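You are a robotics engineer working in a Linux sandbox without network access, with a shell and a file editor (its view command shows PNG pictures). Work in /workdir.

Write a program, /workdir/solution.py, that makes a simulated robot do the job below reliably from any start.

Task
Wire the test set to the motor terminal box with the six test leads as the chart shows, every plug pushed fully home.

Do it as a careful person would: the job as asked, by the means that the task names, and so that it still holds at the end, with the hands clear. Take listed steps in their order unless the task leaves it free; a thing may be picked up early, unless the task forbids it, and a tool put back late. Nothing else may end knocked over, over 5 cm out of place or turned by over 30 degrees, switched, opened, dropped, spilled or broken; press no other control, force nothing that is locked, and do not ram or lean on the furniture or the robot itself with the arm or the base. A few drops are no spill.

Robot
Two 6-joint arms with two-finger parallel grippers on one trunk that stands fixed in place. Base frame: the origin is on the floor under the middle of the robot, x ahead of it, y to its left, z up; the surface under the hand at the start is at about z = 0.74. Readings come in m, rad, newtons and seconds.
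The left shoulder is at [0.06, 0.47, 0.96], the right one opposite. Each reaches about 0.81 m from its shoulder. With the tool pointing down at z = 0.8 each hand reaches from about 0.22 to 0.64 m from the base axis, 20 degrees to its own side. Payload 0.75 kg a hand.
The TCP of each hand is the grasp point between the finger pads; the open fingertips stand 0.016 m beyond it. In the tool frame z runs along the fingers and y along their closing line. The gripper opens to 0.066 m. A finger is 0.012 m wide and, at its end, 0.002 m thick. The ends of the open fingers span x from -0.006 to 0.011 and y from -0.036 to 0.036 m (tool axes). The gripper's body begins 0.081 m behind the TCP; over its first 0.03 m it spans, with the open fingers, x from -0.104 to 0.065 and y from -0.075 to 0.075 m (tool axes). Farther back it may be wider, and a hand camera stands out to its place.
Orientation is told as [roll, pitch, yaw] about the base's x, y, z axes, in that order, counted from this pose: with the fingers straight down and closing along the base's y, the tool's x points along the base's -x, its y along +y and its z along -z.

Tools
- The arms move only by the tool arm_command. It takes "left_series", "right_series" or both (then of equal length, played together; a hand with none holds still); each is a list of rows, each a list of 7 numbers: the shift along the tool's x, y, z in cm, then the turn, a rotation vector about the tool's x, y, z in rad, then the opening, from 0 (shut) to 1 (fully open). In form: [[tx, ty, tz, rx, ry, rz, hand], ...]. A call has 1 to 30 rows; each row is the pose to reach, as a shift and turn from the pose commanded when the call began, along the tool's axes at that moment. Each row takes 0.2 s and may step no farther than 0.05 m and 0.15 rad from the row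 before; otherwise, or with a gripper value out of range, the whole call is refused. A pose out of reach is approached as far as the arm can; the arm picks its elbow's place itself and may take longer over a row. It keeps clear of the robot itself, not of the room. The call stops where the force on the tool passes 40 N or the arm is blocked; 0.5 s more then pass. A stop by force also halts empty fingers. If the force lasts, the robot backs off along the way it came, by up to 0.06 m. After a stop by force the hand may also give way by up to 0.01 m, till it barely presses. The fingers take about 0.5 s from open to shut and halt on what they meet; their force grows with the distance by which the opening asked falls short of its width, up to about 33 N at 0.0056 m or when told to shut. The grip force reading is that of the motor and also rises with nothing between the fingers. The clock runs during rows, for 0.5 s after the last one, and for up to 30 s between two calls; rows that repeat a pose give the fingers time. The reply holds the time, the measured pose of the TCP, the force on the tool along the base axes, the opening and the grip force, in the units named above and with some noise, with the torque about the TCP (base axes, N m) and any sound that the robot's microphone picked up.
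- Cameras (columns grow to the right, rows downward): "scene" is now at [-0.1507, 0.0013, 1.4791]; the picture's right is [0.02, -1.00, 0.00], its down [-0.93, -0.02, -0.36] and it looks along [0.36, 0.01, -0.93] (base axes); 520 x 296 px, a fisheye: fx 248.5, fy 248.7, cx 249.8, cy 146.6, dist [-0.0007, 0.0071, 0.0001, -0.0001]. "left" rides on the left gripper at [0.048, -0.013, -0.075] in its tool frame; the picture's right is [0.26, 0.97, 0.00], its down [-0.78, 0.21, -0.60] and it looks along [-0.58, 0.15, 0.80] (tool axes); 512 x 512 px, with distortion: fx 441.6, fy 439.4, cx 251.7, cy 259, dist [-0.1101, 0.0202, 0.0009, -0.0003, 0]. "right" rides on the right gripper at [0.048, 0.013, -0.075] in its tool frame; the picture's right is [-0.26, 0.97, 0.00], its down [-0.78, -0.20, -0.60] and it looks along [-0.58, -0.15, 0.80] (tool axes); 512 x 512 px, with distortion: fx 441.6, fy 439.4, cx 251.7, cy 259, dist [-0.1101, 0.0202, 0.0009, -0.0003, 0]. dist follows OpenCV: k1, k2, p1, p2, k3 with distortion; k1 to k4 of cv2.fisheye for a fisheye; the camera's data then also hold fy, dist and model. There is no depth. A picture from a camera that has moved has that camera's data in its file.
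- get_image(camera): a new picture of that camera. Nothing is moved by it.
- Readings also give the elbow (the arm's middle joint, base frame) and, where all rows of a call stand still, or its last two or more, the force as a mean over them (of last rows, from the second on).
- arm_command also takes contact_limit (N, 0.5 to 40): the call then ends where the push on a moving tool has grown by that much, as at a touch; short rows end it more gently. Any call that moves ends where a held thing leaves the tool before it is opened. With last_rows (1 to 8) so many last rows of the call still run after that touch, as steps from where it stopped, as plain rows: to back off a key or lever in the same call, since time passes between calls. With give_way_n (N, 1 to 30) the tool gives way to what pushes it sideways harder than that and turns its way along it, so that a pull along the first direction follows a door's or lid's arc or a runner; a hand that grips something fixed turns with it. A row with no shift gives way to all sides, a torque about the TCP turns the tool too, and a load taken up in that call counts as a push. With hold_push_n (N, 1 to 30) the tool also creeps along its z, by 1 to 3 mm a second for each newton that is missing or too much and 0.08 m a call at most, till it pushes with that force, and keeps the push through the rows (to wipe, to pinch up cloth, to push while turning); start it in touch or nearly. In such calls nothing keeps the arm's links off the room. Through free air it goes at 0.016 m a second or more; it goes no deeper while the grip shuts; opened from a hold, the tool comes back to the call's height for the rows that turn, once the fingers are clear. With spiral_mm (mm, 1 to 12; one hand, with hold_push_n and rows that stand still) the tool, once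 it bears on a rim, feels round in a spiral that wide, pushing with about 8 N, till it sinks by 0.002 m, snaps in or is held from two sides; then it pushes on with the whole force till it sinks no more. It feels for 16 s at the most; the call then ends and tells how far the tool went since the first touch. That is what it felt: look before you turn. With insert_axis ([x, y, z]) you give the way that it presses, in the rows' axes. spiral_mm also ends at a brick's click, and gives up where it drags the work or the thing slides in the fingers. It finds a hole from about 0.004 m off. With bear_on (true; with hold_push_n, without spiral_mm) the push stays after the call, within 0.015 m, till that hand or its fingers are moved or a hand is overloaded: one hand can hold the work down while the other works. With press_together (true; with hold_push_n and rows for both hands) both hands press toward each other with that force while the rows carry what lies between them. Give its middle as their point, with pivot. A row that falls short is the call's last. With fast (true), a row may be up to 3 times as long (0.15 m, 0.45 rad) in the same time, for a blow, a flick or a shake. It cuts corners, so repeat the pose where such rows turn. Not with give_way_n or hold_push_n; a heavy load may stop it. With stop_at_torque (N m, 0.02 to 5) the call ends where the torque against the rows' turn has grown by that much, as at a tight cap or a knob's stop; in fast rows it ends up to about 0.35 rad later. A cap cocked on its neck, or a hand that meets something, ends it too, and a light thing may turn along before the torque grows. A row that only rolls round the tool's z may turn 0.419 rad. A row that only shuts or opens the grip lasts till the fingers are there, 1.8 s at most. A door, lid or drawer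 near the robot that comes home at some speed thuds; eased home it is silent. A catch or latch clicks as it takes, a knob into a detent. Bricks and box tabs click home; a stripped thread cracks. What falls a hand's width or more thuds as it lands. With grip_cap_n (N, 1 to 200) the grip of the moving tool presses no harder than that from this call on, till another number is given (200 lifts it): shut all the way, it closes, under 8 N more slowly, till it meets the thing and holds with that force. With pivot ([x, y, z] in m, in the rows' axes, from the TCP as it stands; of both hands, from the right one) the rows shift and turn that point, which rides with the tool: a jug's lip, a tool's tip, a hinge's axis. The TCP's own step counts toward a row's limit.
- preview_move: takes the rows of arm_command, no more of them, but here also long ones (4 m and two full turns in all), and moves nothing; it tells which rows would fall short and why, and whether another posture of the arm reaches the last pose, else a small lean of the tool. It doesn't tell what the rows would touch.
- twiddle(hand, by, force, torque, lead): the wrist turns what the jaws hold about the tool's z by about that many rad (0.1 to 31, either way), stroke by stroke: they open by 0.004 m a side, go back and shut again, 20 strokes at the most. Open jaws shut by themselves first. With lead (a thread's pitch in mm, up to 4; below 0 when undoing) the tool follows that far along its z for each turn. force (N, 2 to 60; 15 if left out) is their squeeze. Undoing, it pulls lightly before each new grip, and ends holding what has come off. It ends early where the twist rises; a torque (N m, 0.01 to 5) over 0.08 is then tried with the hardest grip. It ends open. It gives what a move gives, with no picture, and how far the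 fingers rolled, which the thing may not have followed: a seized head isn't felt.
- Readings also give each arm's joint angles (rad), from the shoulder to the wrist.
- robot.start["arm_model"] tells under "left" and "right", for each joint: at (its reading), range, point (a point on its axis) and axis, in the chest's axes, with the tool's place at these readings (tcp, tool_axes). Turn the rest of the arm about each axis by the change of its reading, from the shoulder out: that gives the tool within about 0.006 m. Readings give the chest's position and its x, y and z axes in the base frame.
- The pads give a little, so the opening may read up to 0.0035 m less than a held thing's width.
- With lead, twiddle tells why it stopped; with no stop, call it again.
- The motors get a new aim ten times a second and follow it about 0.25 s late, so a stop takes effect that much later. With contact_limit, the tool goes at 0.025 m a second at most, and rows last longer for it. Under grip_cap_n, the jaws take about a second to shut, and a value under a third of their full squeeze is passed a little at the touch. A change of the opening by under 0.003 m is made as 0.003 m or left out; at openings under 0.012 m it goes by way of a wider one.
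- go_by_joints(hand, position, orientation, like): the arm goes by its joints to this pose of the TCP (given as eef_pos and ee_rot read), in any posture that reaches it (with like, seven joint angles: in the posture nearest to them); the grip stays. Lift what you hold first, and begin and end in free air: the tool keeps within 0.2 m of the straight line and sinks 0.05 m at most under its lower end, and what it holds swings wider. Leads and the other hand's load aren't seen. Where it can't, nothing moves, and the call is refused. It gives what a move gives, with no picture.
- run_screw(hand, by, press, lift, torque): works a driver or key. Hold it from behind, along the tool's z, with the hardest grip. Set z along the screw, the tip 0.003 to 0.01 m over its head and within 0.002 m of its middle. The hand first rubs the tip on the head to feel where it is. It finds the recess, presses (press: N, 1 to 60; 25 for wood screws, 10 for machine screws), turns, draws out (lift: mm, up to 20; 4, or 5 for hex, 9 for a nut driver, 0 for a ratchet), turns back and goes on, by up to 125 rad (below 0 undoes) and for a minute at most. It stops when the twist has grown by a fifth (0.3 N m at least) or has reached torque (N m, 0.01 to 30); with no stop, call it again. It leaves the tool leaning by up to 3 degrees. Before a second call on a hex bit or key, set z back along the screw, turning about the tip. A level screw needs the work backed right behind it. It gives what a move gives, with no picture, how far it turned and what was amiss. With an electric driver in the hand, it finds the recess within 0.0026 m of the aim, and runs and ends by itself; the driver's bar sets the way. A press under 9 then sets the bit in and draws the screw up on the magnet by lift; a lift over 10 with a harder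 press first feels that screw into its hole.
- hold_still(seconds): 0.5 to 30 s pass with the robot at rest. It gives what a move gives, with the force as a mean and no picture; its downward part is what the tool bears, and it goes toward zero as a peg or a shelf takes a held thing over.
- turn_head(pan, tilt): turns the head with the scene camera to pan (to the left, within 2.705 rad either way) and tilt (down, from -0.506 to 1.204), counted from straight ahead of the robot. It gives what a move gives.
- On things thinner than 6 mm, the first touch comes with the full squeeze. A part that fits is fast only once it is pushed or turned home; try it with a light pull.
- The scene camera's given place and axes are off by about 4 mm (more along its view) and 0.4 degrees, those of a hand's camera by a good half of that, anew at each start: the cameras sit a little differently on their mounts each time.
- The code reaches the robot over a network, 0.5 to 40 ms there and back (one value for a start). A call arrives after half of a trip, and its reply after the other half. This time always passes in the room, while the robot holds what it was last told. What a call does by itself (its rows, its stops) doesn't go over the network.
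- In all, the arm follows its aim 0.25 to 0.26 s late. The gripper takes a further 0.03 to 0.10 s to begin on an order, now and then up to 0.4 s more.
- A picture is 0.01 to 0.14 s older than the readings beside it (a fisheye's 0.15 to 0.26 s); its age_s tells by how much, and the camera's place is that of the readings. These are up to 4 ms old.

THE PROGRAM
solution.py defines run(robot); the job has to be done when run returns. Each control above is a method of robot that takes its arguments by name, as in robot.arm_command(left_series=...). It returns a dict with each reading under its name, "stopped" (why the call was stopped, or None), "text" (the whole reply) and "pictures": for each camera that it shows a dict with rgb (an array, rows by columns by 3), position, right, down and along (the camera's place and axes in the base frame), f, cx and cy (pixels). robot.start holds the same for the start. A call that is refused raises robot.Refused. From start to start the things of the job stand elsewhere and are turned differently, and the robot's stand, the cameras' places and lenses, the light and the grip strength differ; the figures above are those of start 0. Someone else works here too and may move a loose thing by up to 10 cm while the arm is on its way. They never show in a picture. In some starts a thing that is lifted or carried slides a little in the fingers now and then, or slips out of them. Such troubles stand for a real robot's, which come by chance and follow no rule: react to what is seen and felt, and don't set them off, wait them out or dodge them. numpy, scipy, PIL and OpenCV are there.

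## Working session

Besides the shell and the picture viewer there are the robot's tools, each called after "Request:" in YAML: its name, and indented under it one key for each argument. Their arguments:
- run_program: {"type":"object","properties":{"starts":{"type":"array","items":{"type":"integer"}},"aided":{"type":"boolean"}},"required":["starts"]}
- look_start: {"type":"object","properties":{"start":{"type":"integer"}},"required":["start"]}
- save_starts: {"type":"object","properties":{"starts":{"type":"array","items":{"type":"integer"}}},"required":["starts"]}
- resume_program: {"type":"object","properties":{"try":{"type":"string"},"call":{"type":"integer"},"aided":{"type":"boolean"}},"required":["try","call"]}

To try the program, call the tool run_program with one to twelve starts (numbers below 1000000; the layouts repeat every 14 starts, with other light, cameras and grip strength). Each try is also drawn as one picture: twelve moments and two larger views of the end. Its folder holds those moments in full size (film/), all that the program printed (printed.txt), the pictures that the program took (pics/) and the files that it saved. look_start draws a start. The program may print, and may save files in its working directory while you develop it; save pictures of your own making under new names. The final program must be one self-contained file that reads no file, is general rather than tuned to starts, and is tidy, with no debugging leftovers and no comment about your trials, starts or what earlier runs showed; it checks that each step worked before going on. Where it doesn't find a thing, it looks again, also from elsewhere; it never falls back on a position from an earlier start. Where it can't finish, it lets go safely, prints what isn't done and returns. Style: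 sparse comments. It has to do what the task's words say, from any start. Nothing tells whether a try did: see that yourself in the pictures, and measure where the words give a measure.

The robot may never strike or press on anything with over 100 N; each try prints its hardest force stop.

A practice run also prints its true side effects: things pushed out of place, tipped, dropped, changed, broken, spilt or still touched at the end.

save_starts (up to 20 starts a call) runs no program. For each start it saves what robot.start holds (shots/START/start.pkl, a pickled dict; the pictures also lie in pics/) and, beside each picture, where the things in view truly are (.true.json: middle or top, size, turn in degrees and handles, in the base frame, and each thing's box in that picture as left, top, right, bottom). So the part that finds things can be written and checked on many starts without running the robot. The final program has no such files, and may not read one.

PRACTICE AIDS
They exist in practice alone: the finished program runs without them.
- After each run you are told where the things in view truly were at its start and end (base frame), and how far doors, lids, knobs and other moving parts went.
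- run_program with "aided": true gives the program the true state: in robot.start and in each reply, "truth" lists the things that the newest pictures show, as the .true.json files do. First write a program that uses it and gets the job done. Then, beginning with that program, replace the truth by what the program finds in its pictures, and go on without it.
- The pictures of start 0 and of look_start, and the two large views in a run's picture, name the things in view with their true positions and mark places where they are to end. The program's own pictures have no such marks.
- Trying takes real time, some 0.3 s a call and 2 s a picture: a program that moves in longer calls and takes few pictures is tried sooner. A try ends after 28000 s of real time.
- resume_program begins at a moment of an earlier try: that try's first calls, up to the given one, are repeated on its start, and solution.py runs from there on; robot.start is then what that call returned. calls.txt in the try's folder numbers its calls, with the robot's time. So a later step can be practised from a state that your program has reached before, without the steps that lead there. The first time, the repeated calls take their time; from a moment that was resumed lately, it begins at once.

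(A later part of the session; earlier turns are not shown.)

```bash
cd /workdir; cat src/g_job.py
```

```text
# ---------------------------------------------------------------- the job

CARRY, ALOFT = TABLE + 0.11, TABLE + 0.135
SHORT = 0.0015


class Job:
    """A socket is (panel, place), both counted from the left."""

    def __init__(self, robot):
        self.robot = robot
        self.arms = [Arm(robot, name) for name in SIDE]
        self.panels = []
        self.board = None
        self.chart = {}
        self.loose = {colour: [] for colour in COLOURS}
        self.misses = dict.fromkeys(COLOURS, 0)
        self.moves = dict.fromkeys(COLOURS, 0)
        self.wired = {}
        self.snapped = set()
        self.busy = None
        self.held = None
        self.colour = None
        self.origin = None

    # ------------------------------------------------------------ getting about

    @property
    def boxes(self):
        return [panel.pose for panel in self.panels]

    def seat(self, socket, depth=HOME):
        """The pose of a plug whose pin is this deep in a socket."""
        return self.panels[socket[0]].pose @ pose(SOCKETS[socket[1]] + (depth - PIN_END, 0, 0))

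    def clearance(self, tool, opening, load=(), but=None):
        """How far the hand keeps from the boxes, their plugs, what stands behind and the robot's beam, and its body from the bench."""
        points = apply(tool, np.vstack([HAND, finger_points(opening), *load]))
        room = [box_distance(self.boxes, points), points[:len(HAND), 2].min() - TABLE - 0.01,
                np.maximum(points[:, 0] - BEAM_FRONT, points[:, 2] - BEAM_TOP).min()]
        plugs = [apply(self.seat(socket), SPINE) for socket in self.wired if socket != but]
        return min(room + [hand_distance(tool, opening, np.vstack(plugs)) - BODY_RADIUS] if plugs else room)

    def usable(self, arm, tool, opening=NARROW, margin=0.004, elbow=0.65, but=None):
        return self.clearance(tool, opening, but=but) > margin and arm.posture(tool, elbow) is not None

    def ascent(self, arm, low, height, opening, load=()):
        """Two stops from a pose up to this height, as far along the fingers as there is room."""
        full = max(0, height - low[2, 3]) / max(0.6, -low[2, 2])
        least, ways = min(0.01, self.clearance(low, opening, load) - 0.002), []
        for along, back in ((full, 0), (0.04, 0), (0, 0), (0.02, 0.04), (0, 0.06)):
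            first = backed(low, min(along, full))
            top = arm.drawn_in(lifted(first, height, min(back, full))) if full else low
            steps = (blend(A, B, share) for A, B in ((low, first), (first, top)) for share in (0.25, 0.5, 0.75, 1))
            fault = 2 * any(self.clearance(T, opening, load) < least for T in steps) + any(arm.posture(T, 0.45) is None for T in (first, top) if not np.allclose(T, low))
            ways.append((fault, [first, top]))
            if not fault:
                break
        return min(ways, key=lambda way: way[0])[1]

    def rise(self, arm):
        if arm.tool[2, 3] < ALOFT - 0.015:
            arm.move(*self.ascent(arm, arm.tool, ALOFT, arm.opening), step=0.025, rest=0, learn=False)

    def travel(self, arm, goal, opening=None):
        """Go up, across over the cables and down to a pose."""
        if self.busy not in (None, arm):
            self.park(self.busy)
        self.busy = arm
        if opening and opening > arm.opening + 0.01:
            self.rise(arm)
        arm.expect(goal)
        floor, load, step = (ALOFT, (), 0.04) if self.held is None else (CARRY, [apply(self.held, PIN[-16::4])], 0.025)
        start, width = arm.tool, opening or arm.opening
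        least = min(0.01, *(self.clearance(T, width, load) - 0.003 for T in (start, goal)))
        up, down = (self.ascent(arm, T, floor, width, load) for T in (start, goal))
        for more, back in ((0, 0), (0, 0.03), (0.03, 0.05), (0.06, 0), (0.06, 0.08), (0.12, 0.03), (0.12, 0.12)):
            stops = [*up, *(arm.drawn_in(lifted(way[1], floor + more, back)) for way in (up, down)), *down[::-1], goal]
            stops = [T for T, last in zip(stops, [start] + stops) if not np.allclose(T, last)] or [goal]
            path = arm.route(stops, 0.02)
            if path and min(self.clearance(arm.forward(q)[0], width, load) for q in path) >= least:
                return arm.move(*stops, grip=opening and min(1.0, opening / JAW), step=step)
        raise Setback(f"no clear way to {goal[:3, 3].round(2)}")

    def park(self, arm):
        goal = pose((0.25, 0.40 * arm.side, 1.05), tool_axes(rad(20)))
        if arm.tool[2, 3] < ALOFT + 0.05:
            self.busy = arm
            self.travel(arm, shifted(goal, (0.03, -0.08 * arm.side, -0.07)), JAW)
        arm.move(goal, grip=1)
        if self.busy is arm:
            self.busy = None

    def look(self, arm, first=None, doubt=0.02):
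        """A hand picture; where a panel shows, it also tells where the hand truly is."""
        view = arm.look()
        ahead = apply(view.pose, (0, 0, 0.15))
        view.anchor = None
        tries = [(first, doubt)] if first and doubt < 0.02 else []
        tries += [(panel, 0.02 if arm.offsets else 0.06) for panel in sorted(self.panels, key=lambda p: (p is not first, np.linalg.norm(p.pose[:3, 3] - ahead)))]
        for panel, doubt in tries:
            T = panel.track(view, doubt)
            if T is not None:
                arm.correct(view, panel.pose @ inv(T))
                view.anchor = panel
                break
        return view

    # ------------------------------------------------------------ the boxes and the chart

    def find_boxes(self):
        for arm in self.arms:
            self.park(arm)
        for pan, tilt in ((0, 0.75), (0.15, 0.6), (-0.15, 0.9)):
            self.robot.turn_head(pan=pan, tilt=tilt)
            scene = View(self.robot.get_image(camera="scene")["pictures"]["scene"])
            boxes, self.board = spot_boxes(scene), spot_chart(scene)
            if boxes and self.board is not None:
                self.panels = [Panel(T) for T in boxes]
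                return
        raise Setback("the two boxes and the chart were not found")

    def learn_panels(self):
        sightings = []
        for arm, panel in zip(self.arms, self.panels):
            views, yaw = [], yaw_of(panel.pose)
            for distance, lean, aside in ((0.40, 20, 0), (0.45, 15, 0), (0.45, 15, 0.025), (0.45, 15, -0.025), (0.5, 5, 0)):
                target = apply(panel.pose, (0, aside, 0.005))
                arm.move(arm.aimed_at(target, distance, rad(lean), yaw - rad(10) * arm.side, (-0.015, 0, 0.016)))
                views.append(arm.look())
                if panel.learn(views[-1]):
                    break
            else:
                raise Setback("a socket panel could not be made out")
            for distance, lean, aside, swing in ((0.27, 20, -0.09, -15), (0.22, 25, 0.06, -20)):
                target = apply(panel.pose, (0, aside * arm.side, 0))
                arm.move(arm.aimed_at(target, distance, rad(lean), yaw + rad(swing) * arm.side))
                views.append(arm.look())
            mount, quality = fit_mount(views, arm.mount, arm.opening)
            dbg("mount", arm.name, quality, gap(arm.mount, mount) * 1e3)
            if quality > 0.6:
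                for view in views:
                    view.pose = view.pose @ inv(arm.mount) @ mount
                    hide_fingers(view, mount, arm.opening)
                arm.mount = mount
            sightings += views[-3:]
            self.park(arm)
        self.place_panels(sightings)

    def place_panels(self, views):
        """Put the panels where the hand cameras' places and their pictures agree best."""
        rough = np.array([[*p.pose[:2, 3], yaw_of(p.pose)] for p in self.panels])
        seen = [(view, [(k, T) for k, T in enumerate(p.track(view, 0.06) for p in self.panels) if T is not None]) for view in views]
        placed = lambda x: [flat(px, py, TABLE + SOCKET_HEIGHT, yaw) for px, py, yaw in x.reshape(2, 3)]

        def residuals(x):
            poses, parts = placed(x), [((x.reshape(2, 3) - rough) / (0.015, 0.01, 0.03)).ravel()]
            for view, found in seen:
                cameras = [poses[k] @ inv(T) for k, T in found]
                parts += [gap(view.pose, camera)[[0, 1, 5]] / (0.005, 0.005, 0.08) for camera in cameras]
                if len(cameras) == 2:
                    parts.append(gap(*cameras)[[0, 1, 5]] / (0.003, 0.003, 0.012))
            return np.concatenate(parts)

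        x = least_squares(residuals, rough.ravel(), loss="soft_l1", x_scale=0.01).x
        dbg("panels", rough.ravel(), x, [[k for k, _ in found] for _, found in seen], residuals(x))
        for panel, T in zip(self.panels, placed(x)):
            panel.pose = T

    def read_chart(self):
        """Match the chart's labels with those over the sockets."""
        shapes, seen = [label_shapes(panel) for panel in self.panels], {}
        arm = self.arms[int(self.board[1, 3] < 0)]
        for distance, aside, lean in ((0.62, -0.02, 42), (0.55, -0.1, 42), (0.55, 0.09, 42), (0.5, -0.13, 30), (0.5, 0.12, 30)):
            target = apply(self.board, (0, aside, 0))
            self.travel(arm, arm.aimed_at(target, distance, rad(lean), yaw_of(self.board) - rad(15) * arm.side, (-0.022, 0, 0.016)))
            rows = read_rows(self.look(arm), self.board, shapes)
            if rows:
                colours = tuple(rows[0])
                seen[colours] = np.maximum(seen.get(colours, 0), rows[1])
                self.chart = match_sockets(colours, seen[colours])
                dbg("== chart", self.chart)
                if self.chart:
                    return
        raise Setback("the chart could not be read")

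    # ------------------------------------------------------------ finding plugs

    def inspect(self, spot, distance, swing=0.0, panel=None):
        """Look down on a place of the bench."""
        target = np.array([*spot[:2], LYING])
        near = self.arms[int(target[1] < (0 if self.busy is None else -0.05 * self.busy.side))]
        for arm, lean, more in itertools.product([near] + self.arms, (0, 10, -10, 20, 30), (0, 0.03, 0.06, 0.1)):
            tool = arm.aimed_at(target, distance + more, rad(lean), swing - rad(15) * arm.side, (0.004, 0, 0.016))
            if tool[2, 3] > ALOFT - 0.01 and self.usable(arm, tool, JAW, 0.015, 0.55):
                self.travel(arm, tool, JAW)
                return self.look(arm, panel)
        raise Setback(f"no view of {target.round(2)}")

    def open_sockets(self, colour):
        return [socket for socket in self.chart[colour] if socket not in self.wired]

    def plugs(self, colour):
        """The loose plugs of a lead as last seen, the left one first."""
        return sorted((T for _, T in self.loose[colour]), key=lambda T: -T[1, 3])

    def note_plugs(self, view, spot, size, colour):
        """Tells whether all loose plugs of this lead are known now."""
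        seated = [view.pixels(self.seat(socket)[:3, 3]) for socket in self.chart[colour] if socket in self.wired]
        fresh = [plug for plug in find_plugs(view, self.boxes, spot, size, colour)
                 if all(np.linalg.norm(view.pixels(plug[1][:3, 3]) - uv) > 20 for uv in seated)]
        same = lambda one, other: np.linalg.norm(one[1][:2, 3] - other[1][:2, 3]) < 0.03
        older = [old for old in self.loose[colour] if not any(same(old, new) and new[0] > old[0] for new in fresh)]
        fresh = [new for new in fresh if not any(same(old, new) for old in older)]
        wanted = len(self.open_sockets(colour))
        self.loose[colour] = sorted(fresh + older, key=lambda plug: -plug[0])[:wanted]
        dbg("plugs", colour, [((T[:2, 3] * 1e3).round().tolist(), round(np.degrees(yaw_of(T))), round(q, 2)) for q, T in self.loose[colour]])
        return len(self.loose[colour]) == wanted

    def sweep(self):
        for y in np.arange(0.525, -0.6, -0.15):
            with contextlib.suppress(Setback):
                view = self.inspect((0.44, y), 0.33)
                for colour in COLOURS:
                    self.note_plugs(view, (0.44, y), 0.4, colour)

    def locate(self, colour):
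        """Fresh poses of the loose plugs of this lead, sought where they were and then ever farther off."""
        guesses, self.loose[colour] = [T[:2, 3] for T in self.plugs(colour)], []
        spots = [np.mean([other for other in guesses if np.linalg.norm(other - guess) < 0.1], 0) for guess in guesses]
        spots = [spot for k, spot in enumerate(spots) if k == 0 or not np.allclose(spot, spots[0])]
        grid = [np.array([x, y]) for k, x in enumerate((0.32, 0.42, 0.52)) for y in np.arange(-0.55 + 0.07 * (k % 2), 0.6, 0.14)]
        ends = spots + [self.seat(socket)[:2, 3] for socket in self.chart[colour] if socket in self.wired]
        grid.sort(key=lambda spot: min([np.linalg.norm(spot - end) for end in ends], default=0))
        looks = [(spot, distance, swing) for distance, swing in ((0.24, 0), (0.31, 0.45), (0.27, -0.45)) for spot in spots]
        for k, (spot, distance, swing) in enumerate(looks + [(spot, 0.3, 0) for spot in grid]):
            if self.loose[colour] and k >= len(looks) + 8:
                break
            if k < len(looks) and any(np.linalg.norm(T[:2, 3] - spot) < 0.02 for T in self.plugs(colour)):
                continue
            with contextlib.suppress(Setback):
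                if self.note_plugs(self.inspect(spot, distance, swing * np.sign(spot[1])), spot, 0.36, colour):
                    break
        if not self.loose[colour]:
            raise Impasse(f"a {colour} plug was not found")
        return self.plugs(colour)

    # ------------------------------------------------------------ choosing what to do

    def socket_roll(self, arm, socket, grip, strict=True):
        """The least roll about the pin with which this arm serves a socket, or None."""
        choices = [(0, 0.9), (8, 0.9), (16, 0.9), (16, 0.7), (22, 0.7)] + ([] if strict else [(22, 0.5), (30, 0.5), (-10, 0.5)])
        for roll, elbow in choices:
            rolled = nudge([0, 0, 0, -rad(roll) * arm.side, 0, 0]) @ grip
            if all(self.usable(arm, self.seat(socket, depth) @ rolled, 0.013, 0.001, elbow, socket) for depth in (0.018, -0.035)):
                return -rad(roll) * arm.side
        return None

    def can_take(self, arm, plug, grip, spare=0.0):
        tool = level(plug) @ grip
        return self.usable(arm, tool, elbow=0.62 + spare) and self.usable(arm, backed(tool, 0.04), elbow=0.5)

    def grips(self, colour, leans):
        """Leans and places along the body to take a plug by; after a miss, others come first."""
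        misses = self.misses[colour]
        places = np.roll([0, -0.007, 0.003], -(misses // 2))
        return [(rad(lean), along) for along in places for lean in np.roll(leans, -2 * misses)]

    def servers(self, colour, socket):
        """Arms and grips that serve a socket; first those that still do if the plug tilts a little."""
        ways = []
        for lean, along in self.grips(colour, (30, 24, 18, 35, 13)):
< truncated lines 273-416 >
... tool[2, 3] + 0.007:
            raise Setback(f"the fingers did not get down beside the {colour} plug")
        arm.creep(arm.tool, learn=False)
        arm.set_grip(0, 3)
        if not (0.001 if by_tail else 0.009) < arm.opening < 0.0142:
            arm.set_grip(NARROW)
            raise Setback(f"the fingers did not close on the {colour} plug alone")
        self.colour, self.held, self.origin = colour, inv(upright(grip)), level(tool @ inv(grip))
        self.loose[colour] = [known for known in self.loose[colour] if known[1] is not plug]
        self.draw_out(arm, tool, 0 if by_tail else 0.025)
        if not by_tail and fouled(self.watch(arm, fresh=True), arm.mount, colour, self.held):
            raise Setback(f"another cable came up with the {colour} plug")

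    def draw_out(self, arm, tool, distance):
        """Lift the plug just taken, first drawing its pin from under any cable."""
        low = backed(tool, 0.008)
        drawn = shifted(low, -distance * self.origin[:3, 0])
        if not self.usable(arm, drawn, arm.opening, min(0.01, self.clearance(low, arm.opening) - 0.002), 0.55):
            drawn = low
        arm.move(low, drawn, backed(drawn, 0.007), self.ascent(arm, drawn, tool[2, 3] + 0.045, arm.opening)[1], step=0.012)

    def watch(self, arm, panel=None, doubt=0.02, fresh=False):
        """See how the plug sits in the fingers; tells the picture."""
        view = self.look(arm, panel, doubt)
        held = fit_held(view, arm.mount, arm.opening, self.colour, self.held, fresh) if arm.opening > 0.008 else None
        if held is None:
            raise Setback(f"the {self.colour} plug is no longer seen in the fingers")
        self.held = held
        return view

    def put_down(self, arm, place, grip):
        axes = (place @ grip)[:3, :3]
        tool = pose(place[:3, 3] - axes @ self.held[:3, 3], axes)
        self.travel(arm, shifted(tool, (0, 0, 0.025)))
        self.look(arm)
        tips = np.vstack([finger_corners(side, arm.opening)[:4] for side in (1, -1)])
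        sink = apply(tool, np.vstack([tips, apply(self.held, BODY)]))[:, 2].min() - TABLE
        arm.move(shifted(tool, (0, 0, -sink - 0.001)), step=0.008, learn=False)
        self.let_go(arm)
        arm.move(backed(arm.tool, 0.012), step=0.012, rest=0, learn=False)
        arm.move(*self.ascent(arm, arm.tool, TABLE + 0.065, 0.05), grip=0.05 / JAW, step=0.012, rest=0, learn=False)

    def let_go(self, arm):
        self.loose[self.colour].insert(0, (1.0, level(arm.tool @ self.held)))
        self.held = None
        arm.set_grip(NARROW)

    def refuges(self, here):
        """Places for a plug after a setback; first one inside the lead that it lay by, whose cable may have caught it."""
        places = [flat(x, here[1, 3], LYING, yaw) for x in (0.35, 0.39, 0.43) for yaw in (0, yaw_of(here))]
        for path in self.lead_paths() if self.origin is not None else ():
            if np.linalg.norm(path[:, :2] - self.origin[:2, 3], axis=1).min() < 0.05:
                inward = np.array([0.46, path[:, 1].mean()]) - self.origin[:2, 3]
                spots = [self.origin[:2, 3] + inward * min(1, far / np.linalg.norm(inward)) for far in (0.05, 0.03, 0.015)]
                return [flat(*spot, LYING, yaw) for spot in spots for yaw in (yaw_of(self.origin), 0)] + places
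        return places

    def recover(self, colour, setback):
        """After a setback: lay down what is held and get the hand up."""
        dbg("!! setback", setback)
        self.misses[colour] += 1
        arm = self.busy
        if self.held is not None and arm.opening > 0.002:
            with contextlib.suppress(Setback):
                here = arm.tool @ self.held
                if box_distance(self.boxes, apply(here, PIN)) < 0.03 and here[2, 3] > LYING + 0.02:
                    arm.move(shifted(arm.tool, -0.03 * here[:3, 0]), step=0.012)
                grip = upright(inv(self.held))
                place = next((T for T in self.refuges(here) if self.can_take(arm, T, grip, -0.1)), None)
                if place is not None:
                    self.put_down(arm, place, grip)
        if self.held is not None:
            self.let_go(arm)
        if arm is not None:
            with contextlib.suppress(Setback):
                self.rise(arm)

    # ------------------------------------------------------------ plugging in

    def lined_up(self, arm, socket, depth):
        """The tool pose that has the held plug's pin this deep in a socket."""
        grip = upright(inv(self.held))
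        roll = self.socket_roll(arm, socket, grip, False)
        if roll is None:
            raise Setback(f"the {self.colour} plug sits askew in the fingers")
        return self.seat(socket, depth) @ nudge([0, 0, 0, roll, 0, 0]) @ grip

    def pin_tip(self, arm, socket, doubt=0.004):
        """Where the held pin's tip is, counted from the mouth of a socket; None if the panel is not made out."""
        panel = self.panels[socket[0]]
        view = self.watch(arm, panel, doubt)
        tip = apply(inv(self.seat(socket, PIN_END)) @ view.pose @ inv(arm.mount) @ self.held, (PIN_END, 0, 0))
        dbg("tip", tip * 1e3, arm.force, view.anchor is panel)
        return tip if view.anchor is panel else None

    def enter(self, arm, socket, aside):
        """Steer the pin into its socket by sight, and the last bit by feel; tells whether it is in."""
        def step(place, push=(0, 0, 0), learn=True):
            arm.creep(pose(apply(mouth, place) - axes @ apply(self.held, (PIN_END, 0, 0)), axes), mouth[:3, :3] @ push, learn)
            return self.pin_tip(arm, socket)

        arm.move(self.lined_up(arm, socket, -0.026), step=0.012)
        at = self.pin_tip(arm, socket, 0.01)
        mouth, axes = self.seat(socket, PIN_END), self.lined_up(arm, socket, 0)[:3, :3]
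        for depth in (-0.018, -0.011, -0.005, -0.001):
            at = None if at is None else step(aside + (depth, 0, 0))
        for tries in range(8):
            if at is None or at[0] > 0.0035 or np.linalg.norm((aside - at)[1:]) > 0.005:
                break
            miss = (aside - at) * (0, 1, 1)
            beyond = miss * min(1, 0.0004 * tries / (np.linalg.norm(miss) + 1e-6))
            at = step(aside + beyond + (at[0] + 0.002, 0, 0), 800 * beyond + (1.5 + 0.4 * tries, 0, 0), False)
        return at is not None and at[0] > 0.0035 and np.linalg.norm(at[1:]) < 0.0025

    def plug_in(self, arm, socket):
        self.travel(arm, shifted(self.lined_up(arm, socket, -0.045), (0, 0, 0.012)))
        for rise in (0.03, 0.06, None):
            if self.pin_tip(arm, socket, 0.02) is not None:
                break
            if rise is None:
                raise Setback("the panel is hidden")
            arm.move(shifted(self.lined_up(arm, socket, -0.045 - rise), (0, 0, rise)), step=0.02)
        for aside in 0.0013 * np.array([(0, 0, 0), (0, 0, 1), (0, 0, -1), (0, 1, 0), (0, -1, 0)]):
            if self.enter(arm, socket, aside):
                self.misses[self.colour] = 0
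                return self.seat_fully(arm, socket)
        raise Setback(f"the {self.colour} plug did not find its socket")

    def push_home(self, arm, socket):
        """Push straight, ever harder, till the plug snaps in. The hand keeps its bearing, so that the pin does not jam."""
        seat, axes, arm.snapped = self.seat(socket, 0), arm.tool[:3, :3], False
        for force in (7, 13, 18, 22, 25, 28, 31, 34):
            plug = arm.tool @ self.held
            depth = (inv(seat) @ plug)[0, 3]
            if depth < 0.001:
                raise Setback(f"the {self.colour} plug came out of its socket")
            if arm.snapped or depth > HOME + 0.003:
                break
            goal = pose(plug[:3, 3] + seat[:3, 0] * np.clip(HOME - depth, 0, 0.003) - axes @ self.held[:3, 3], axes)
            arm.creep(goal, seat[:3, 0] * force, learn=False)
            self.look(arm, self.panels[socket[0]], 0.004)
            dbg("push", force, (inv(seat) @ arm.tool @ self.held)[0, 3] * 1e3, arm.force)
        arm.creep(arm.tool, learn=False)
        if arm.snapped:
            self.snapped.add(socket)

    def is_home(self, socket, depth):
        return socket in self.snapped and depth is not None and depth > HOME - SHORT

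    def comb(self, arm, socket, way):
        """Stroke the panel on both sides of a plug, upward (1) or downward (-1), to free a cable that it pinches."""
        start = arm.tool
        mouth = start @ inv(upright(inv(self.seat(socket, PIN_END)) @ start))
        for lean in (35, 30, 25):
            axes = mouth[:3, :3] @ tool_axes(rad(lean))
            tip = axes @ (finger_corners(1, 0)[2] * (1, 0, 1))
            stroke = [pose(apply(mouth, (x, 0, way * z)) - tip, axes)
                      for x, z in ((-0.014, -0.02), (-0.003, -0.02), (0, -0.016), (0, -0.004), (0, 0.008), (0, 0.02), (0, 0.02), (-0.014, 0.02))]
            if all(arm.posture(T, 0.4) is not None for T in stroke):
                arm.move(*stroke[:2], grip=0.02 / JAW, step=0.008, learn=False)
                for k, T in enumerate(stroke[2:-1]):
                    self.look(arm, self.panels[socket[0]], 0.004)
                    arm.creep(T, mouth[:3, :3] @ (2, 0, way * k), learn=False)
                    dbg("comb", apply(inv(mouth), arm.tool[:3, 3] + tip) * 1e3, arm.force)
                arm.move(stroke[-1], start, step=0.008, learn=False)
                self.look(arm, self.panels[socket[0]], 0.004)
                arm.creep(start, learn=False)
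                return

    def seat_fully(self, arm, socket):
        """Push the held plug home and let go. Without a snap it is taken afresh, unless twice seen to be right in."""
        depths = []
        for way in (0, None) if socket in self.snapped else (0, -1, 1, None):
            self.push_home(arm, socket)
            arm.set_grip(NARROW)
            self.held, self.wired[socket] = None, self.colour
            depth = seated_depth(self.look(arm, self.panels[socket[0]]), self.colour, self.seat(socket))
            depths.append(depth or 0)
            if sum(seen > HOME - SHORT / 3 for seen in depths) > 1:
                self.snapped.add(socket)
            dbg("== seated", self.colour, socket, socket in self.snapped, depth)
            if depth is None or self.is_home(socket, depth) or way is None:
                break
            if way and depth < HOME - SHORT:
                self.comb(arm, socket, way)
            self.take_seated(arm, socket, depth)
        arm.move(backed(arm.tool, 0.05), step=0.015, rest=0, learn=False)
        if depth is None:
            self.verify(socket)

    def take_seated(self, arm, socket, depth):
        arm.set_grip(0, 3)
        if not 0.009 < arm.opening < 0.0155:
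            arm.set_grip(NARROW)
            raise Setback(f"the fingers did not close on the seated {self.wired[socket]} plug")
        self.colour, self.held, self.origin = self.wired.pop(socket), inv(arm.tool) @ self.seat(socket, depth), None

    def depth_from_above(self, socket):
        """The deepest that a socket's plug is seen to sit, or None if it isn't seen."""
        panel, depths = self.panels[socket[0]], []
        for swing in (0, 0.4, -0.4):
            view = self.inspect(apply(self.seat(socket), (0.005, 0, 0)), 0.24, swing, panel)
            depth = seated_depth(view, self.wired[socket], self.seat(socket)) if view.anchor is panel else None
            depths += [] if depth is None else [depth]
            if depths and depths[0] > HOME - SHORT / 2:
                break
        dbg("== check", self.wired[socket], socket, np.array(depths) * 1e3)
        return np.median(depths) if depths else None

    def verify(self, socket):
        """Tells whether this socket's plug is home. If not, it is pushed in again, or noted as loose."""
        colour, panel, depth = self.wired[socket], self.panels[socket[0]], self.depth_from_above(socket)
        if self.is_home(socket, depth):
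            return True
        for arm, grip in self.servers(colour, socket)[:1]:
            grip = nudge([0, 0, 0, self.socket_roll(arm, socket, grip), 0, 0]) @ grip
            self.travel(arm, backed(self.seat(socket) @ grip, 0.03), NARROW)
            closer = seated_depth(self.look(arm, panel), colour, self.seat(socket))
            if depth is None and closer is None:
                del self.wired[socket]
                self.snapped.discard(socket)
                self.loose[colour].insert(0, (1.0, level(self.seat(socket, -0.02))))
                raise Setback(f"the {colour} plug is not in its socket")
            if depth is None and self.is_home(socket, closer):
                return True
            depth = depth if closer is None else min(closer, HOME)
            for distance in (0.015, 0):
                arm.move(backed(self.seat(socket, depth) @ grip, distance), step=0.008)
                self.look(arm, panel)
            self.take_seated(arm, socket, depth)
            self.seat_fully(arm, socket)
        return False

    # ------------------------------------------------------------ the whole

    def hindrance(self, colour):
        """Leads that lie in the middle, and that will cover few others, come first."""
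        middle = np.mean([box[1, 3] for box in self.boxes]) / 2
        return 0.04 * len(self.covered(colour)) + abs(np.mean([T[1, 3] for T in self.plugs(colour)] or [1]) - middle)

    def connect(self, colour):
        self.make_way(colour)
        for _ in range(10):
            if self.open_sockets(colour):
                try:
                    self.advance(colour)
                except Setback as setback:
                    self.recover(colour, setback)
                    if isinstance(setback, Impasse):
                        break

    def wire(self):
        """Tells the sockets whose plug was seen to be home at the end."""
        self.find_boxes()
        self.learn_panels()
        self.read_chart()
        self.sweep()
        for _ in range(4):
            waiting = [colour for colour in COLOURS if self.open_sockets(colour)]
            while waiting:
                waiting.sort(key=self.hindrance)
                self.connect(waiting.pop(0))
            home = []
            for socket, colour in sorted(self.wired.items()):
                try:
                    home += [socket] * self.verify(socket)
                except Setback as setback:
                    self.recover(colour, setback)
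            dbg("== home", len(home))
            if len(home) == 2 * len(COLOURS):
                break
        return home


def run(robot):
    job = Job(robot)
    try:
        home = job.wire()
        for colour, sockets in job.chart.items():
            if not set(sockets) <= set(home):
                print(f"Not done: the {colour} lead is not fully home at both ends.")
    except Setback as setback:
        print(f"Not done: {setback}.")
    for arm in job.arms:
        with contextlib.suppress(Setback):
            job.park(arm)
```

Request:
resume_program:
  try: "015_start32"
  call: 478

```text
start 32: the program ran to its end; ended at 664 s after 27 calls; force stops 2, the hardest at 40 N; side effects: none; picture: runs/017_start32/film.png
truly, at the start (base frame, m): blue test lead middle [0.374, 0.438, 0.743]; blue plug middle [0.503, 0.495, 0.746], turned -80.0 degrees; blue plug middle [0.515, 0.427, 0.746], turned -80.0 degrees; white test lead middle [0.459, 0.386, 0.743]; white plug middle [0.584, 0.433, 0.746], turned -125.0 degrees; white plug middle [0.546, 0.377, 0.746], turned -125.0 degrees; red test lead middle [0.351, 0.292, 0.743]; red plug middle [0.484, 0.243, 0.746], turned -124.0 degrees; red plug middle [0.446, 0.187, 0.746], turned -124.0 degrees; black test lead middle [0.328, -0.047, 0.743]; black plug middle [0.426, 0.049, 0.746], turned -59.0 degrees; black plug middle [0.46, -0.01, 0.746], turned -59.0 degrees; yellow test lead middle [0.271, -0.146, 0.743]; yellow plug middle [0.364, -0.04, 0.746], turned -55.0 degrees; yellow plug middle [0.403, -0.095, 0.746], turned -55.0 degrees; green test lead middle [0.257, -0.272, 0.743]
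truly, at the end (base frame, m): blue test lead middle [0.374, 0.438, 0.743]; white test lead middle [0.459, 0.386, 0.743]; red test lead middle [0.42, 0.175, 0.766]; black test lead middle [0.463, 0.003, 0.795]; yellow test lead middle [0.488, 0.118, 0.786]; yellow plug middle [0.527, 0.292, 0.795], turned -90.0 degrees; green test lead middle [0.408, 0.099, 0.766]; green plug middle [0.527, 0.216, 0.795], turned -89.0 degrees
```

```bash
cd /workdir; ls runs/017_start32; grep -v held runs/017_start32/printed.txt | cut -c1-200 | head -60; cat runs/017_start32/log.txt 2>/dev/null | grep -v "^.*held" | cut -c1-200 | head -80
```

```text
calls.txt
ev.pkl
film
film.png
log.txt
pics
printed.txt
solution.py
[2] track 0 447 0.7901 0.0728 [ 0.1  0.3 -0.3  1.4 -0.1 -0.2]
[2] seat [-3.  -0.1 -0.1 28.8  0.2  8.3] [0.7973 0.     0.9231] [1. 0. 1.]
[2] == depth 0.01398
[3]   mv left [524.  218.1 822.8] q [0.61, 0.54, 1.75, -0.79, 0.49, 1.27] lag [ 6.  -1.9 11.1] F [-6.6  3.8  1.9] op 0.0198  stops so far: 3, the hardest at 40 N
[4] track 0 464 0.75 0.1824 [-0.531   0.0325  0.0227 -0.3338  0.3973  0.459 ]
[5]   mv left [526.  216.6 822.2] q [0.61, 0.55, 1.73, -0.79, 0.5, 1.28] lag [ 6.3 -4.6  9.6] F [-11.9   6.4   7.3] op 0.0204  stops so far: 3, the hardest at 40 N
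[5] creep [  2.6   9.6 -17.9   7.7   9.7  -4. ] [-2.5  0.3 -3.  11.3 -2.1 -8.1]
[5] comb [-0.7  0.1 15.7] [-11.9   6.4   7.3]
[6] track 0 448 0.7835 0.03964 [-0.0965 -0.0412 -0.0138 -0.9074 -0.3713 -0.6925]
[7]   mv left [525.8 214.5 808.8] q [0.61, 0.58, 1.74, -0.84, 0.47, 1.32] lag [5.7 5.2 5.7] F [-14.9   4.5  17.5] op 0.0198  stops so far: 3, the hardest at 40 N
[7] creep [ -0.8  26.3   0.4 -37.8 -21.3  47.5] [-3.3 -2.6 -3.9 15.3  9.  -3.9]
[7] comb [-0.9 -1.9  2.4] [-14.9   4.5  17.5]
[8] track 0 429 0.8178 0.1093 [-0.0676 -0.2766 -0.1088  0.3824 -0.387  -0.0081]
[9]   mv left [526.2 213.4 802.9] q [0.62, 0.6, 1.73, -0.87, 0.47, 1.38] lag [8.6 5.1 1.4] F [-19.8   7.3  18.3] op 0.0184  stops so far: 3, the hardest at 40 N
[9] creep [ -2.8  23.8  -1.6 -33.3 -10.9  49.1] [ -8.8   6.9   2.6   4.1 -10.8  -6.1]
[9] comb [-0.6 -3.1 -3.6] [-19.8   7.3  18.3]
[10] track 0 592 0.8017 0.2111 [-0.3 -0.1  0.5  1.1 -0.2 -0.3]
[11]   mv left [525.5 215.3 784. ] q [0.61, 0.64, 1.73, -0.93, 0.44, 1.43] lag [4.1 6.6 2.3] F [-5.4 -0.2  7.9] op 0.0212  stops so far: 3, the hardest at 40 N
[11] creep [ -8.2  35.8   0.7 -44.1 -27.   47.3] [ -4.3  -5.3  -1.1  13.1   0.7 -11.4]
[11] comb [ -1.3  -1.2 -22.5] [-5.4 -0.2  7.9]
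[12] track 0 510 0.6915 0.2221 [ 0.1  0.4 -0.5 -1.4  0.3 -1.8]
[13]   mv left [525.8 216.7 782.2] q [0.61, 0.64, 1.73, -0.92, 0.44, 1.43] lag [ 5.6  4.3 14.9] F [ 2.6 -4.  -0.6] op 0.021  stops so far: 3, the hardest at 40 N
[13] creep [-2.6 -7.9  2.6  5.1  0.8 -0.3] [-0.2 -8.3 -0.7  5.8  4.1  0.3]
[13] comb [ -1.    0.2 -24.2] [ 2.6 -4.  -0.6]
[14]   mv left [512.2 215.6 805.6] q [0.61, 0.58, 1.71, -0.58, 0.54, 1.1] lag [ 8.8 -2.5 21.8] F [-1.  -0.5 -4.4] op 0.0208  stops so far: 3, the hardest at 40 N
[15] track 0 435 0.6806 0.2355 [ 0.5 -0.3  0.1  1.3 -0.5  2.7]
[16]   mv left [511.4 214.9 806. ] q [0.61, 0.58, 1.71, -0.57, 0.54, 1.09] lag [ 3.2 -5.5 18.1] F [ 3.1 -1.6 -3.7] op 0.0208  stops so far: 3, the hardest at 40 N
[16] creep [ 1.3 -2.9  0.3  7.4  6.5 -6.9] [-1.4 -1.3 -0.8  5.3  4.1 -5.9]
[17] track 0 439 0.6927 0.04277 [-0.3  0.1  0.1  3.9 -0.4  0.5]
[17] seat [-3.5 -0.4 -0.1 19.9 -3.8 10.2] [0.8 0.  1. ] [0.8 0.  1. ]
[17] == depth 0.01349
[18]   mv left [511.  215.4 805.8] q [0.61, 0.57, 1.71, -0.57, 0.54, 1.08] lag [ 3.4 -5.7 18.1] F [ 5.1 -2.7 -0.7] op 0.012  stops so far: 3, the hardest at 40 N
[19]   mv left [513.9 215.6 805.5] q [0.6, 0.58, 1.7, -0.56, 0.54, 1.06] lag [16.   5.4 13.8] F [-17.8   6.3   5.9] op 0.012  heard: snap stops so far: 3, the hardest at 40 N
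[19] creep [ -4.    6.  -11.7   7.5   2.9 -11.6] [ 1.3  0.3 -1.1 -4.5  2.   9.2]
[20] track 0 417 0.6466 0.1514 [ 0.1029 -0.3765  0.1745 -0.8586  0.7117  0.4443]
[20] push 7 16.57 [-17.8   6.3   5.9]
[21]   mv left [514.  215.7 806.1] q [0.6, 0.58, 1.7, -0.56, 0.54, 1.06] lag [ 4.5 -2.9 11.5] F [-3.5  1.1  4.5] op 0.012  stops so far: 3, the hardest at 40 N
[21] creep [0. 0. 0. 0. 0. 0.] [-0.9  1.  -1.1  3.8  0.7 -3.8]
[22]   mv left [514.1 215.5 806.2] q [0.6, 0.58, 1.7, -0.55, 0.54, 1.06] lag [ 4.4 -2.6 11.4] F [-1.3  0.4  0.5] op 0.0238  stops so far: 3, the hardest at 40 N
[23] track 0 432 0.6837 0.07033 [ 0.3  0.1 -0.4 -3.2  0.  -1. ]
[23] seat [-0.5 -0.3 -0.1  5.6  1.7 10.6] [0.9324 0.     0.9231] [1. 0. 1.]
[23] == seated green (0, 3) True 0.01651
[24]   mv left [492.3 216.3 847.5] q [0.63, 0.45, 1.77, -0.51, 0.6, 1.03] lag [-1.  -5.  17.1] F [ 5.9 -4.1 -4. ] op 0.0238  stops so far: 3, the hardest at 40 N
[25]   mv left [480.4 216.2 872.4] q [0.65, 0.37, 1.8, -0.48, 0.65, 1.0] lag [-0.  -2.4 13.4] F [ 4.9 -2.8 -0.8] op 0.0238  stops so far: 3, the hardest at 40 N
[26]   mv left [279.  321.6 978.7] q [0.76, -0.45, 2.32, -0.24, 1.05, 0.86] lag [-0.7 -2.6  6.4] F [ 3.7 -3.2  1.3] op 0.066  stops so far: 3, the hardest at 40 N
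[27]   mv left [ 248.3  402.3 1046.8] q [0.5, -0.76, 2.27, -0.13, 1.34, 0.5] lag [ 2.6 -1.5 11.6] F [-1.2 -1.2 -3.7] op 0.066  stops so far: 3, the hardest at 40 N
[27] == time 853 {'hold_still': 1, 'get_image': 6, 'arm_command': 49}
```

```bash
cd /workdir; sed -n 268,420p src/g_job.py
```

```text
    def servers(self, colour, socket):
        """Arms and grips that serve a socket; first those that still do if the plug tilts a little."""
        ways = []
        for lean, along in self.grips(colour, (30, 24, 18, 35, 13)):
            for arm in sorted(self.arms, key=lambda arm: -arm.side * self.seat(socket)[1, 3]):
                if self.socket_roll(arm, socket, grip_on_bench(lean, along)) is not None:
                    tight = any(self.socket_roll(arm, socket, grip_on_bench(lean + tilt, along), False) is None for tilt in (0.08, -0.08))
                    ways.append((tight, arm, grip_on_bench(lean, along)))
        return [way[1:] for way in sorted(ways, key=lambda way: way[0])]

    def takers(self, colour, plug):
        """A few arms and grips that lift this plug at all: by its body or, where that keeps failing, by its tail."""
        leans = (22, 30, 10, 36, 0)
        body = self.grips(colour, leans)
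        tail = [(rad(lean), along) for along in np.roll([-0.025, -0.038, -0.05], -(self.misses[colour] // 4)) for lean in leans]
        for places in (tail, body) if self.stuck(colour) else (body, tail):
            grips = (grip_on_bench(lean, along, backwards, rad(roll))
                     for roll in (0, 15, -15, 28, -28) for backwards in (False, True) for lean, along in places)
            ways = ((arm, grip) for grip in grips for arm in sorted(self.arms, key=lambda arm: -arm.side * plug[1, 3]) if self.can_take(arm, plug, grip))
            ways = list(itertools.islice(ways, 8))
            if ways:
                return ways
        raise Impasse(f"the {colour} plug is out of reach")

    def stuck(self, colour):
        return self.misses[colour] % 4 == 3

    def lead_paths(self, coming=None):
        return [slung(*map(self.seat, self.chart[colour])) for colour in COLOURS if colour == coming or not self.open_sockets(colour)]

    def other_end(self, colour, plug):
        ends = [self.seat(socket) for socket in self.chart[colour] if socket in self.wired] or self.plugs(colour)
        return next((T for T in ends if T is not plug), None)

    def lay_elsewhere(self, colour, plug, goal, servers=(), coming=None):
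        """Lay a plug on a free place near the goal, best one from which a server can take it."""
        takers, other, paths = self.takers(colour, plug), self.other_end(colour, plug), self.lead_paths(coming)
        clutter = clutter_map(self.inspect(goal, 0.3), self.boxes, goal, 0.4)
        footprint, places = block((-0.035, 0.035), (-0.02, 0.02), (0, 0)), []
        for x, y, yaw in itertools.product(np.arange(0.33, 0.46, 0.02), goal[1] + np.arange(-0.12, 0.121, 0.015), rad([0, -20, 20, -40, 40, -60, 60, -90, 90])):
            T = flat(x, y, LYING, yaw)
            cost = 3 * clutter(apply(T, footprint)).mean() + 3 * abs(x - goal[0]) + 4 * abs(y - goal[1]) + 0.3 * yaw ** 2
            cost += sum(cover(T, path) for path in paths) + (np.linalg.norm(T[:2, 3] - plug[:2, 3]) < 0.025)
            if other is not None:
                cost += 12 * max(0, cable_needed(T, other) - CABLE + 0.02) + 0.2 * hairpin(T, other)
                cost += 10 * max(0, 0.04 - (y - other[1, 3]) * np.sign(plug[1, 3] - other[1, 3])) * (len(self.loose[colour]) > 1)
            places.append((cost, T))
        best = (np.inf, None)
        for cost, T in sorted(places, key=lambda place: place[0]):
            if cost > best[0]:
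                break
            way = next((way for way in takers if self.can_take(way[0], T, way[1])), None)
            if way:
                rests = [T, T @ flat(0.012, 0.012, 0, 0.35), T @ flat(0.012, -0.012, 0, -0.35)] if servers else []
                cost += sum(0.25 for rest in rests if not any(self.can_take(arm, rest, grip) for arm, grip in servers[:4]))
                best = min(best, (cost, (*way, T)), key=lambda choice: choice[0])
        if best[1] is None:
            raise Setback(f"no place to lay the {colour} plug")
        arm, grip, place = best[1]
        dbg("== lay", colour, arm.name, plug[:2, 3], round(np.degrees(yaw_of(plug))), "to", place[:2, 3], round(np.degrees(yaw_of(place))), best[0])
        self.pick(arm, colour, plug, grip)
        self.put_down(arm, place, grip)
        self.misses[colour] = 0

    def covered(self, colour):
        """The loose plugs of other leads that this lead would lie over."""
        path = slung(*map(self.seat, self.chart[colour]))
        return [(other, T) for other in COLOURS if other != colour for T in self.plugs(other) if cover(T, path) > 0]

    def make_way(self, colour):
        """Move aside what this lead would cover."""
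        for other in [other for other, _ in self.covered(colour)]:
            for _ in range(3):
                try:
                    self.locate(other)
                    for plug in [T for name, T in self.covered(colour) if name == other][:1]:
                        self.lay_elsewhere(other, plug, (plug[0, 3] - 0.05, plug[1, 3]), coming=colour)
                    break
                except Setback as setback:
                    self.recover(other, setback)
                    if isinstance(setback, Impasse):
                        break

    def advance(self, colour):
        """Bring one plug of this lead a step further. Its left end stays the left one, so that the cable gets no coil."""
        plugs, sockets = self.locate(colour), self.open_sockets(colour)
        across = [self.seat(socket)[1, 3] for socket in sockets]
        if len(plugs) == 2:
            faults = [max(0, side * (other[1, 3] - y) + 0.025) + max(0, cable_needed(self.seat(socket), other) - CABLE)
                      + 0.03 * (cover(other, slung(*map(self.seat, sockets))[len(SPINE) * k:][:len(SPINE)]) > 0)
                      for k, (side, other, socket, y) in enumerate(zip((1, -1), plugs[::-1], sockets, across))]
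            ready = [k for k in np.argsort(faults) if faults[k] < 0.015 + 0.02 * self.moves[colour] ** 2]
            pairs = [(plugs[k], sockets[k]) for k in ready]
            leader = int(plugs[0][1, 3] + plugs[1][1, 3] > sum(across))
        else:
            pairs = [(plugs[0], min(sockets, key=lambda socket: abs(self.seat(socket)[1, 3] - plugs[0][1, 3])))]
        for plug, socket in pairs:
            for arm, grip in self.servers(colour, socket):
                if not self.stuck(colour) and self.can_take(arm, plug, grip):
                    dbg("== direct", colour, arm.name, plug[:2, 3], round(np.degrees(yaw_of(plug))), socket)
                    self.pick(arm, colour, plug, grip)
                    return self.plug_in(arm, socket)
        plug, socket = pairs[0] if pairs else (plugs[leader], sockets[leader])
        y = np.clip(self.seat(socket)[1, 3], -0.02, 0.02)
        if not pairs:
            side, other = 1 - 2 * leader, plugs[1 - leader][1, 3]
            y = np.clip(side * max(side * y, side * across[1 - leader] + 0.05), other - 0.3, other + 0.3)
        for other in plugs:
            beside_box = other is not plug and other[0, 3] > 0.5
            if beside_box and not self.misses[colour] and cable_needed(flat(0.35, y, LYING, 0), other) > CABLE - 0.02:
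                return self.lay_elsewhere(colour, other, (0.4, other[1, 3]))
        self.lay_elsewhere(colour, plug, (0.35, y), self.servers(colour, socket))
        self.moves[colour] += 1

    # ------------------------------------------------------------ taking and laying down

    def line_up(self, arm, colour, plug, grip):
        """Bring the fingers close over a lying plug, following it if it has moved; tells the pose to take it in."""
        self.travel(arm, backed(level(plug) @ grip, 0.04), NARROW)
        for look in range(5):
            seen = refit_lying(self.look(arm), self.boxes, colour, plug, 0.65 if look else 0.5)
            if seen is None and not look and not self.misses[colour]:
                raise Setback(f"the {colour} plug is not where it was")
            moved, plug = (0, plug) if seen is None else (np.linalg.norm(seen[:2, 3] - plug[:2, 3]), seen)
            dbg("hover", plug[:3, 3] * 1e3, np.degrees(yaw_of(plug)), moved)
            tool = level(plug) @ grip
            off = (inv(tool) @ arm.tool)[:3, 3]
            if self.clearance(tool, NARROW) < 0 or moved > 0.01 and not self.can_take(arm, plug, grip, -0.1):
                raise Setback(f"the {colour} plug cannot be taken that way")
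            if np.linalg.norm(off[:2]) < 0.003 and off[2] > -0.026:
                break
            if moved > 0.025:
                self.travel(arm, backed(tool, 0.04))
            else:
                arm.move(backed(tool, 0.018 if moved < 0.01 else 0.04), step=0.015)
        return tool

    def pick(self, arm, colour, plug, grip):
        """After a miss the fingers come down a little aside, to get past a cable that lies close."""
        aside, by_tail = (0, 0.0035, -0.0035, 0)[self.misses[colour] % 4], apply(grip, PAD)[0] < -BODY_HALF
        tool = self.line_up(arm, colour, plug, pose((0, aside, 0)) @ grip)
        for sink in (0.002, 0.0055, 0.009):
            height = arm.tool[2, 3]
            arm.move(shifted(tool, (0, 0, -sink)), step=0.008, learn=False)
            dbg("landed", gap(tool, arm.tool)[:3] * 1e3)
            if arm.tool[2, 3] > min(height - 0.0015, tool[2, 3] - sink + 0.003):
                break
        if arm.tool[2, 3] > tool[2, 3] + 0.007:
            raise Setback(f"the fingers did not get down beside the {colour} plug")
        arm.creep(arm.tool, learn=False)
        arm.set_grip(0, 3)
        if not (0.001 if by_tail else 0.009) < arm.opening < 0.0142:
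```

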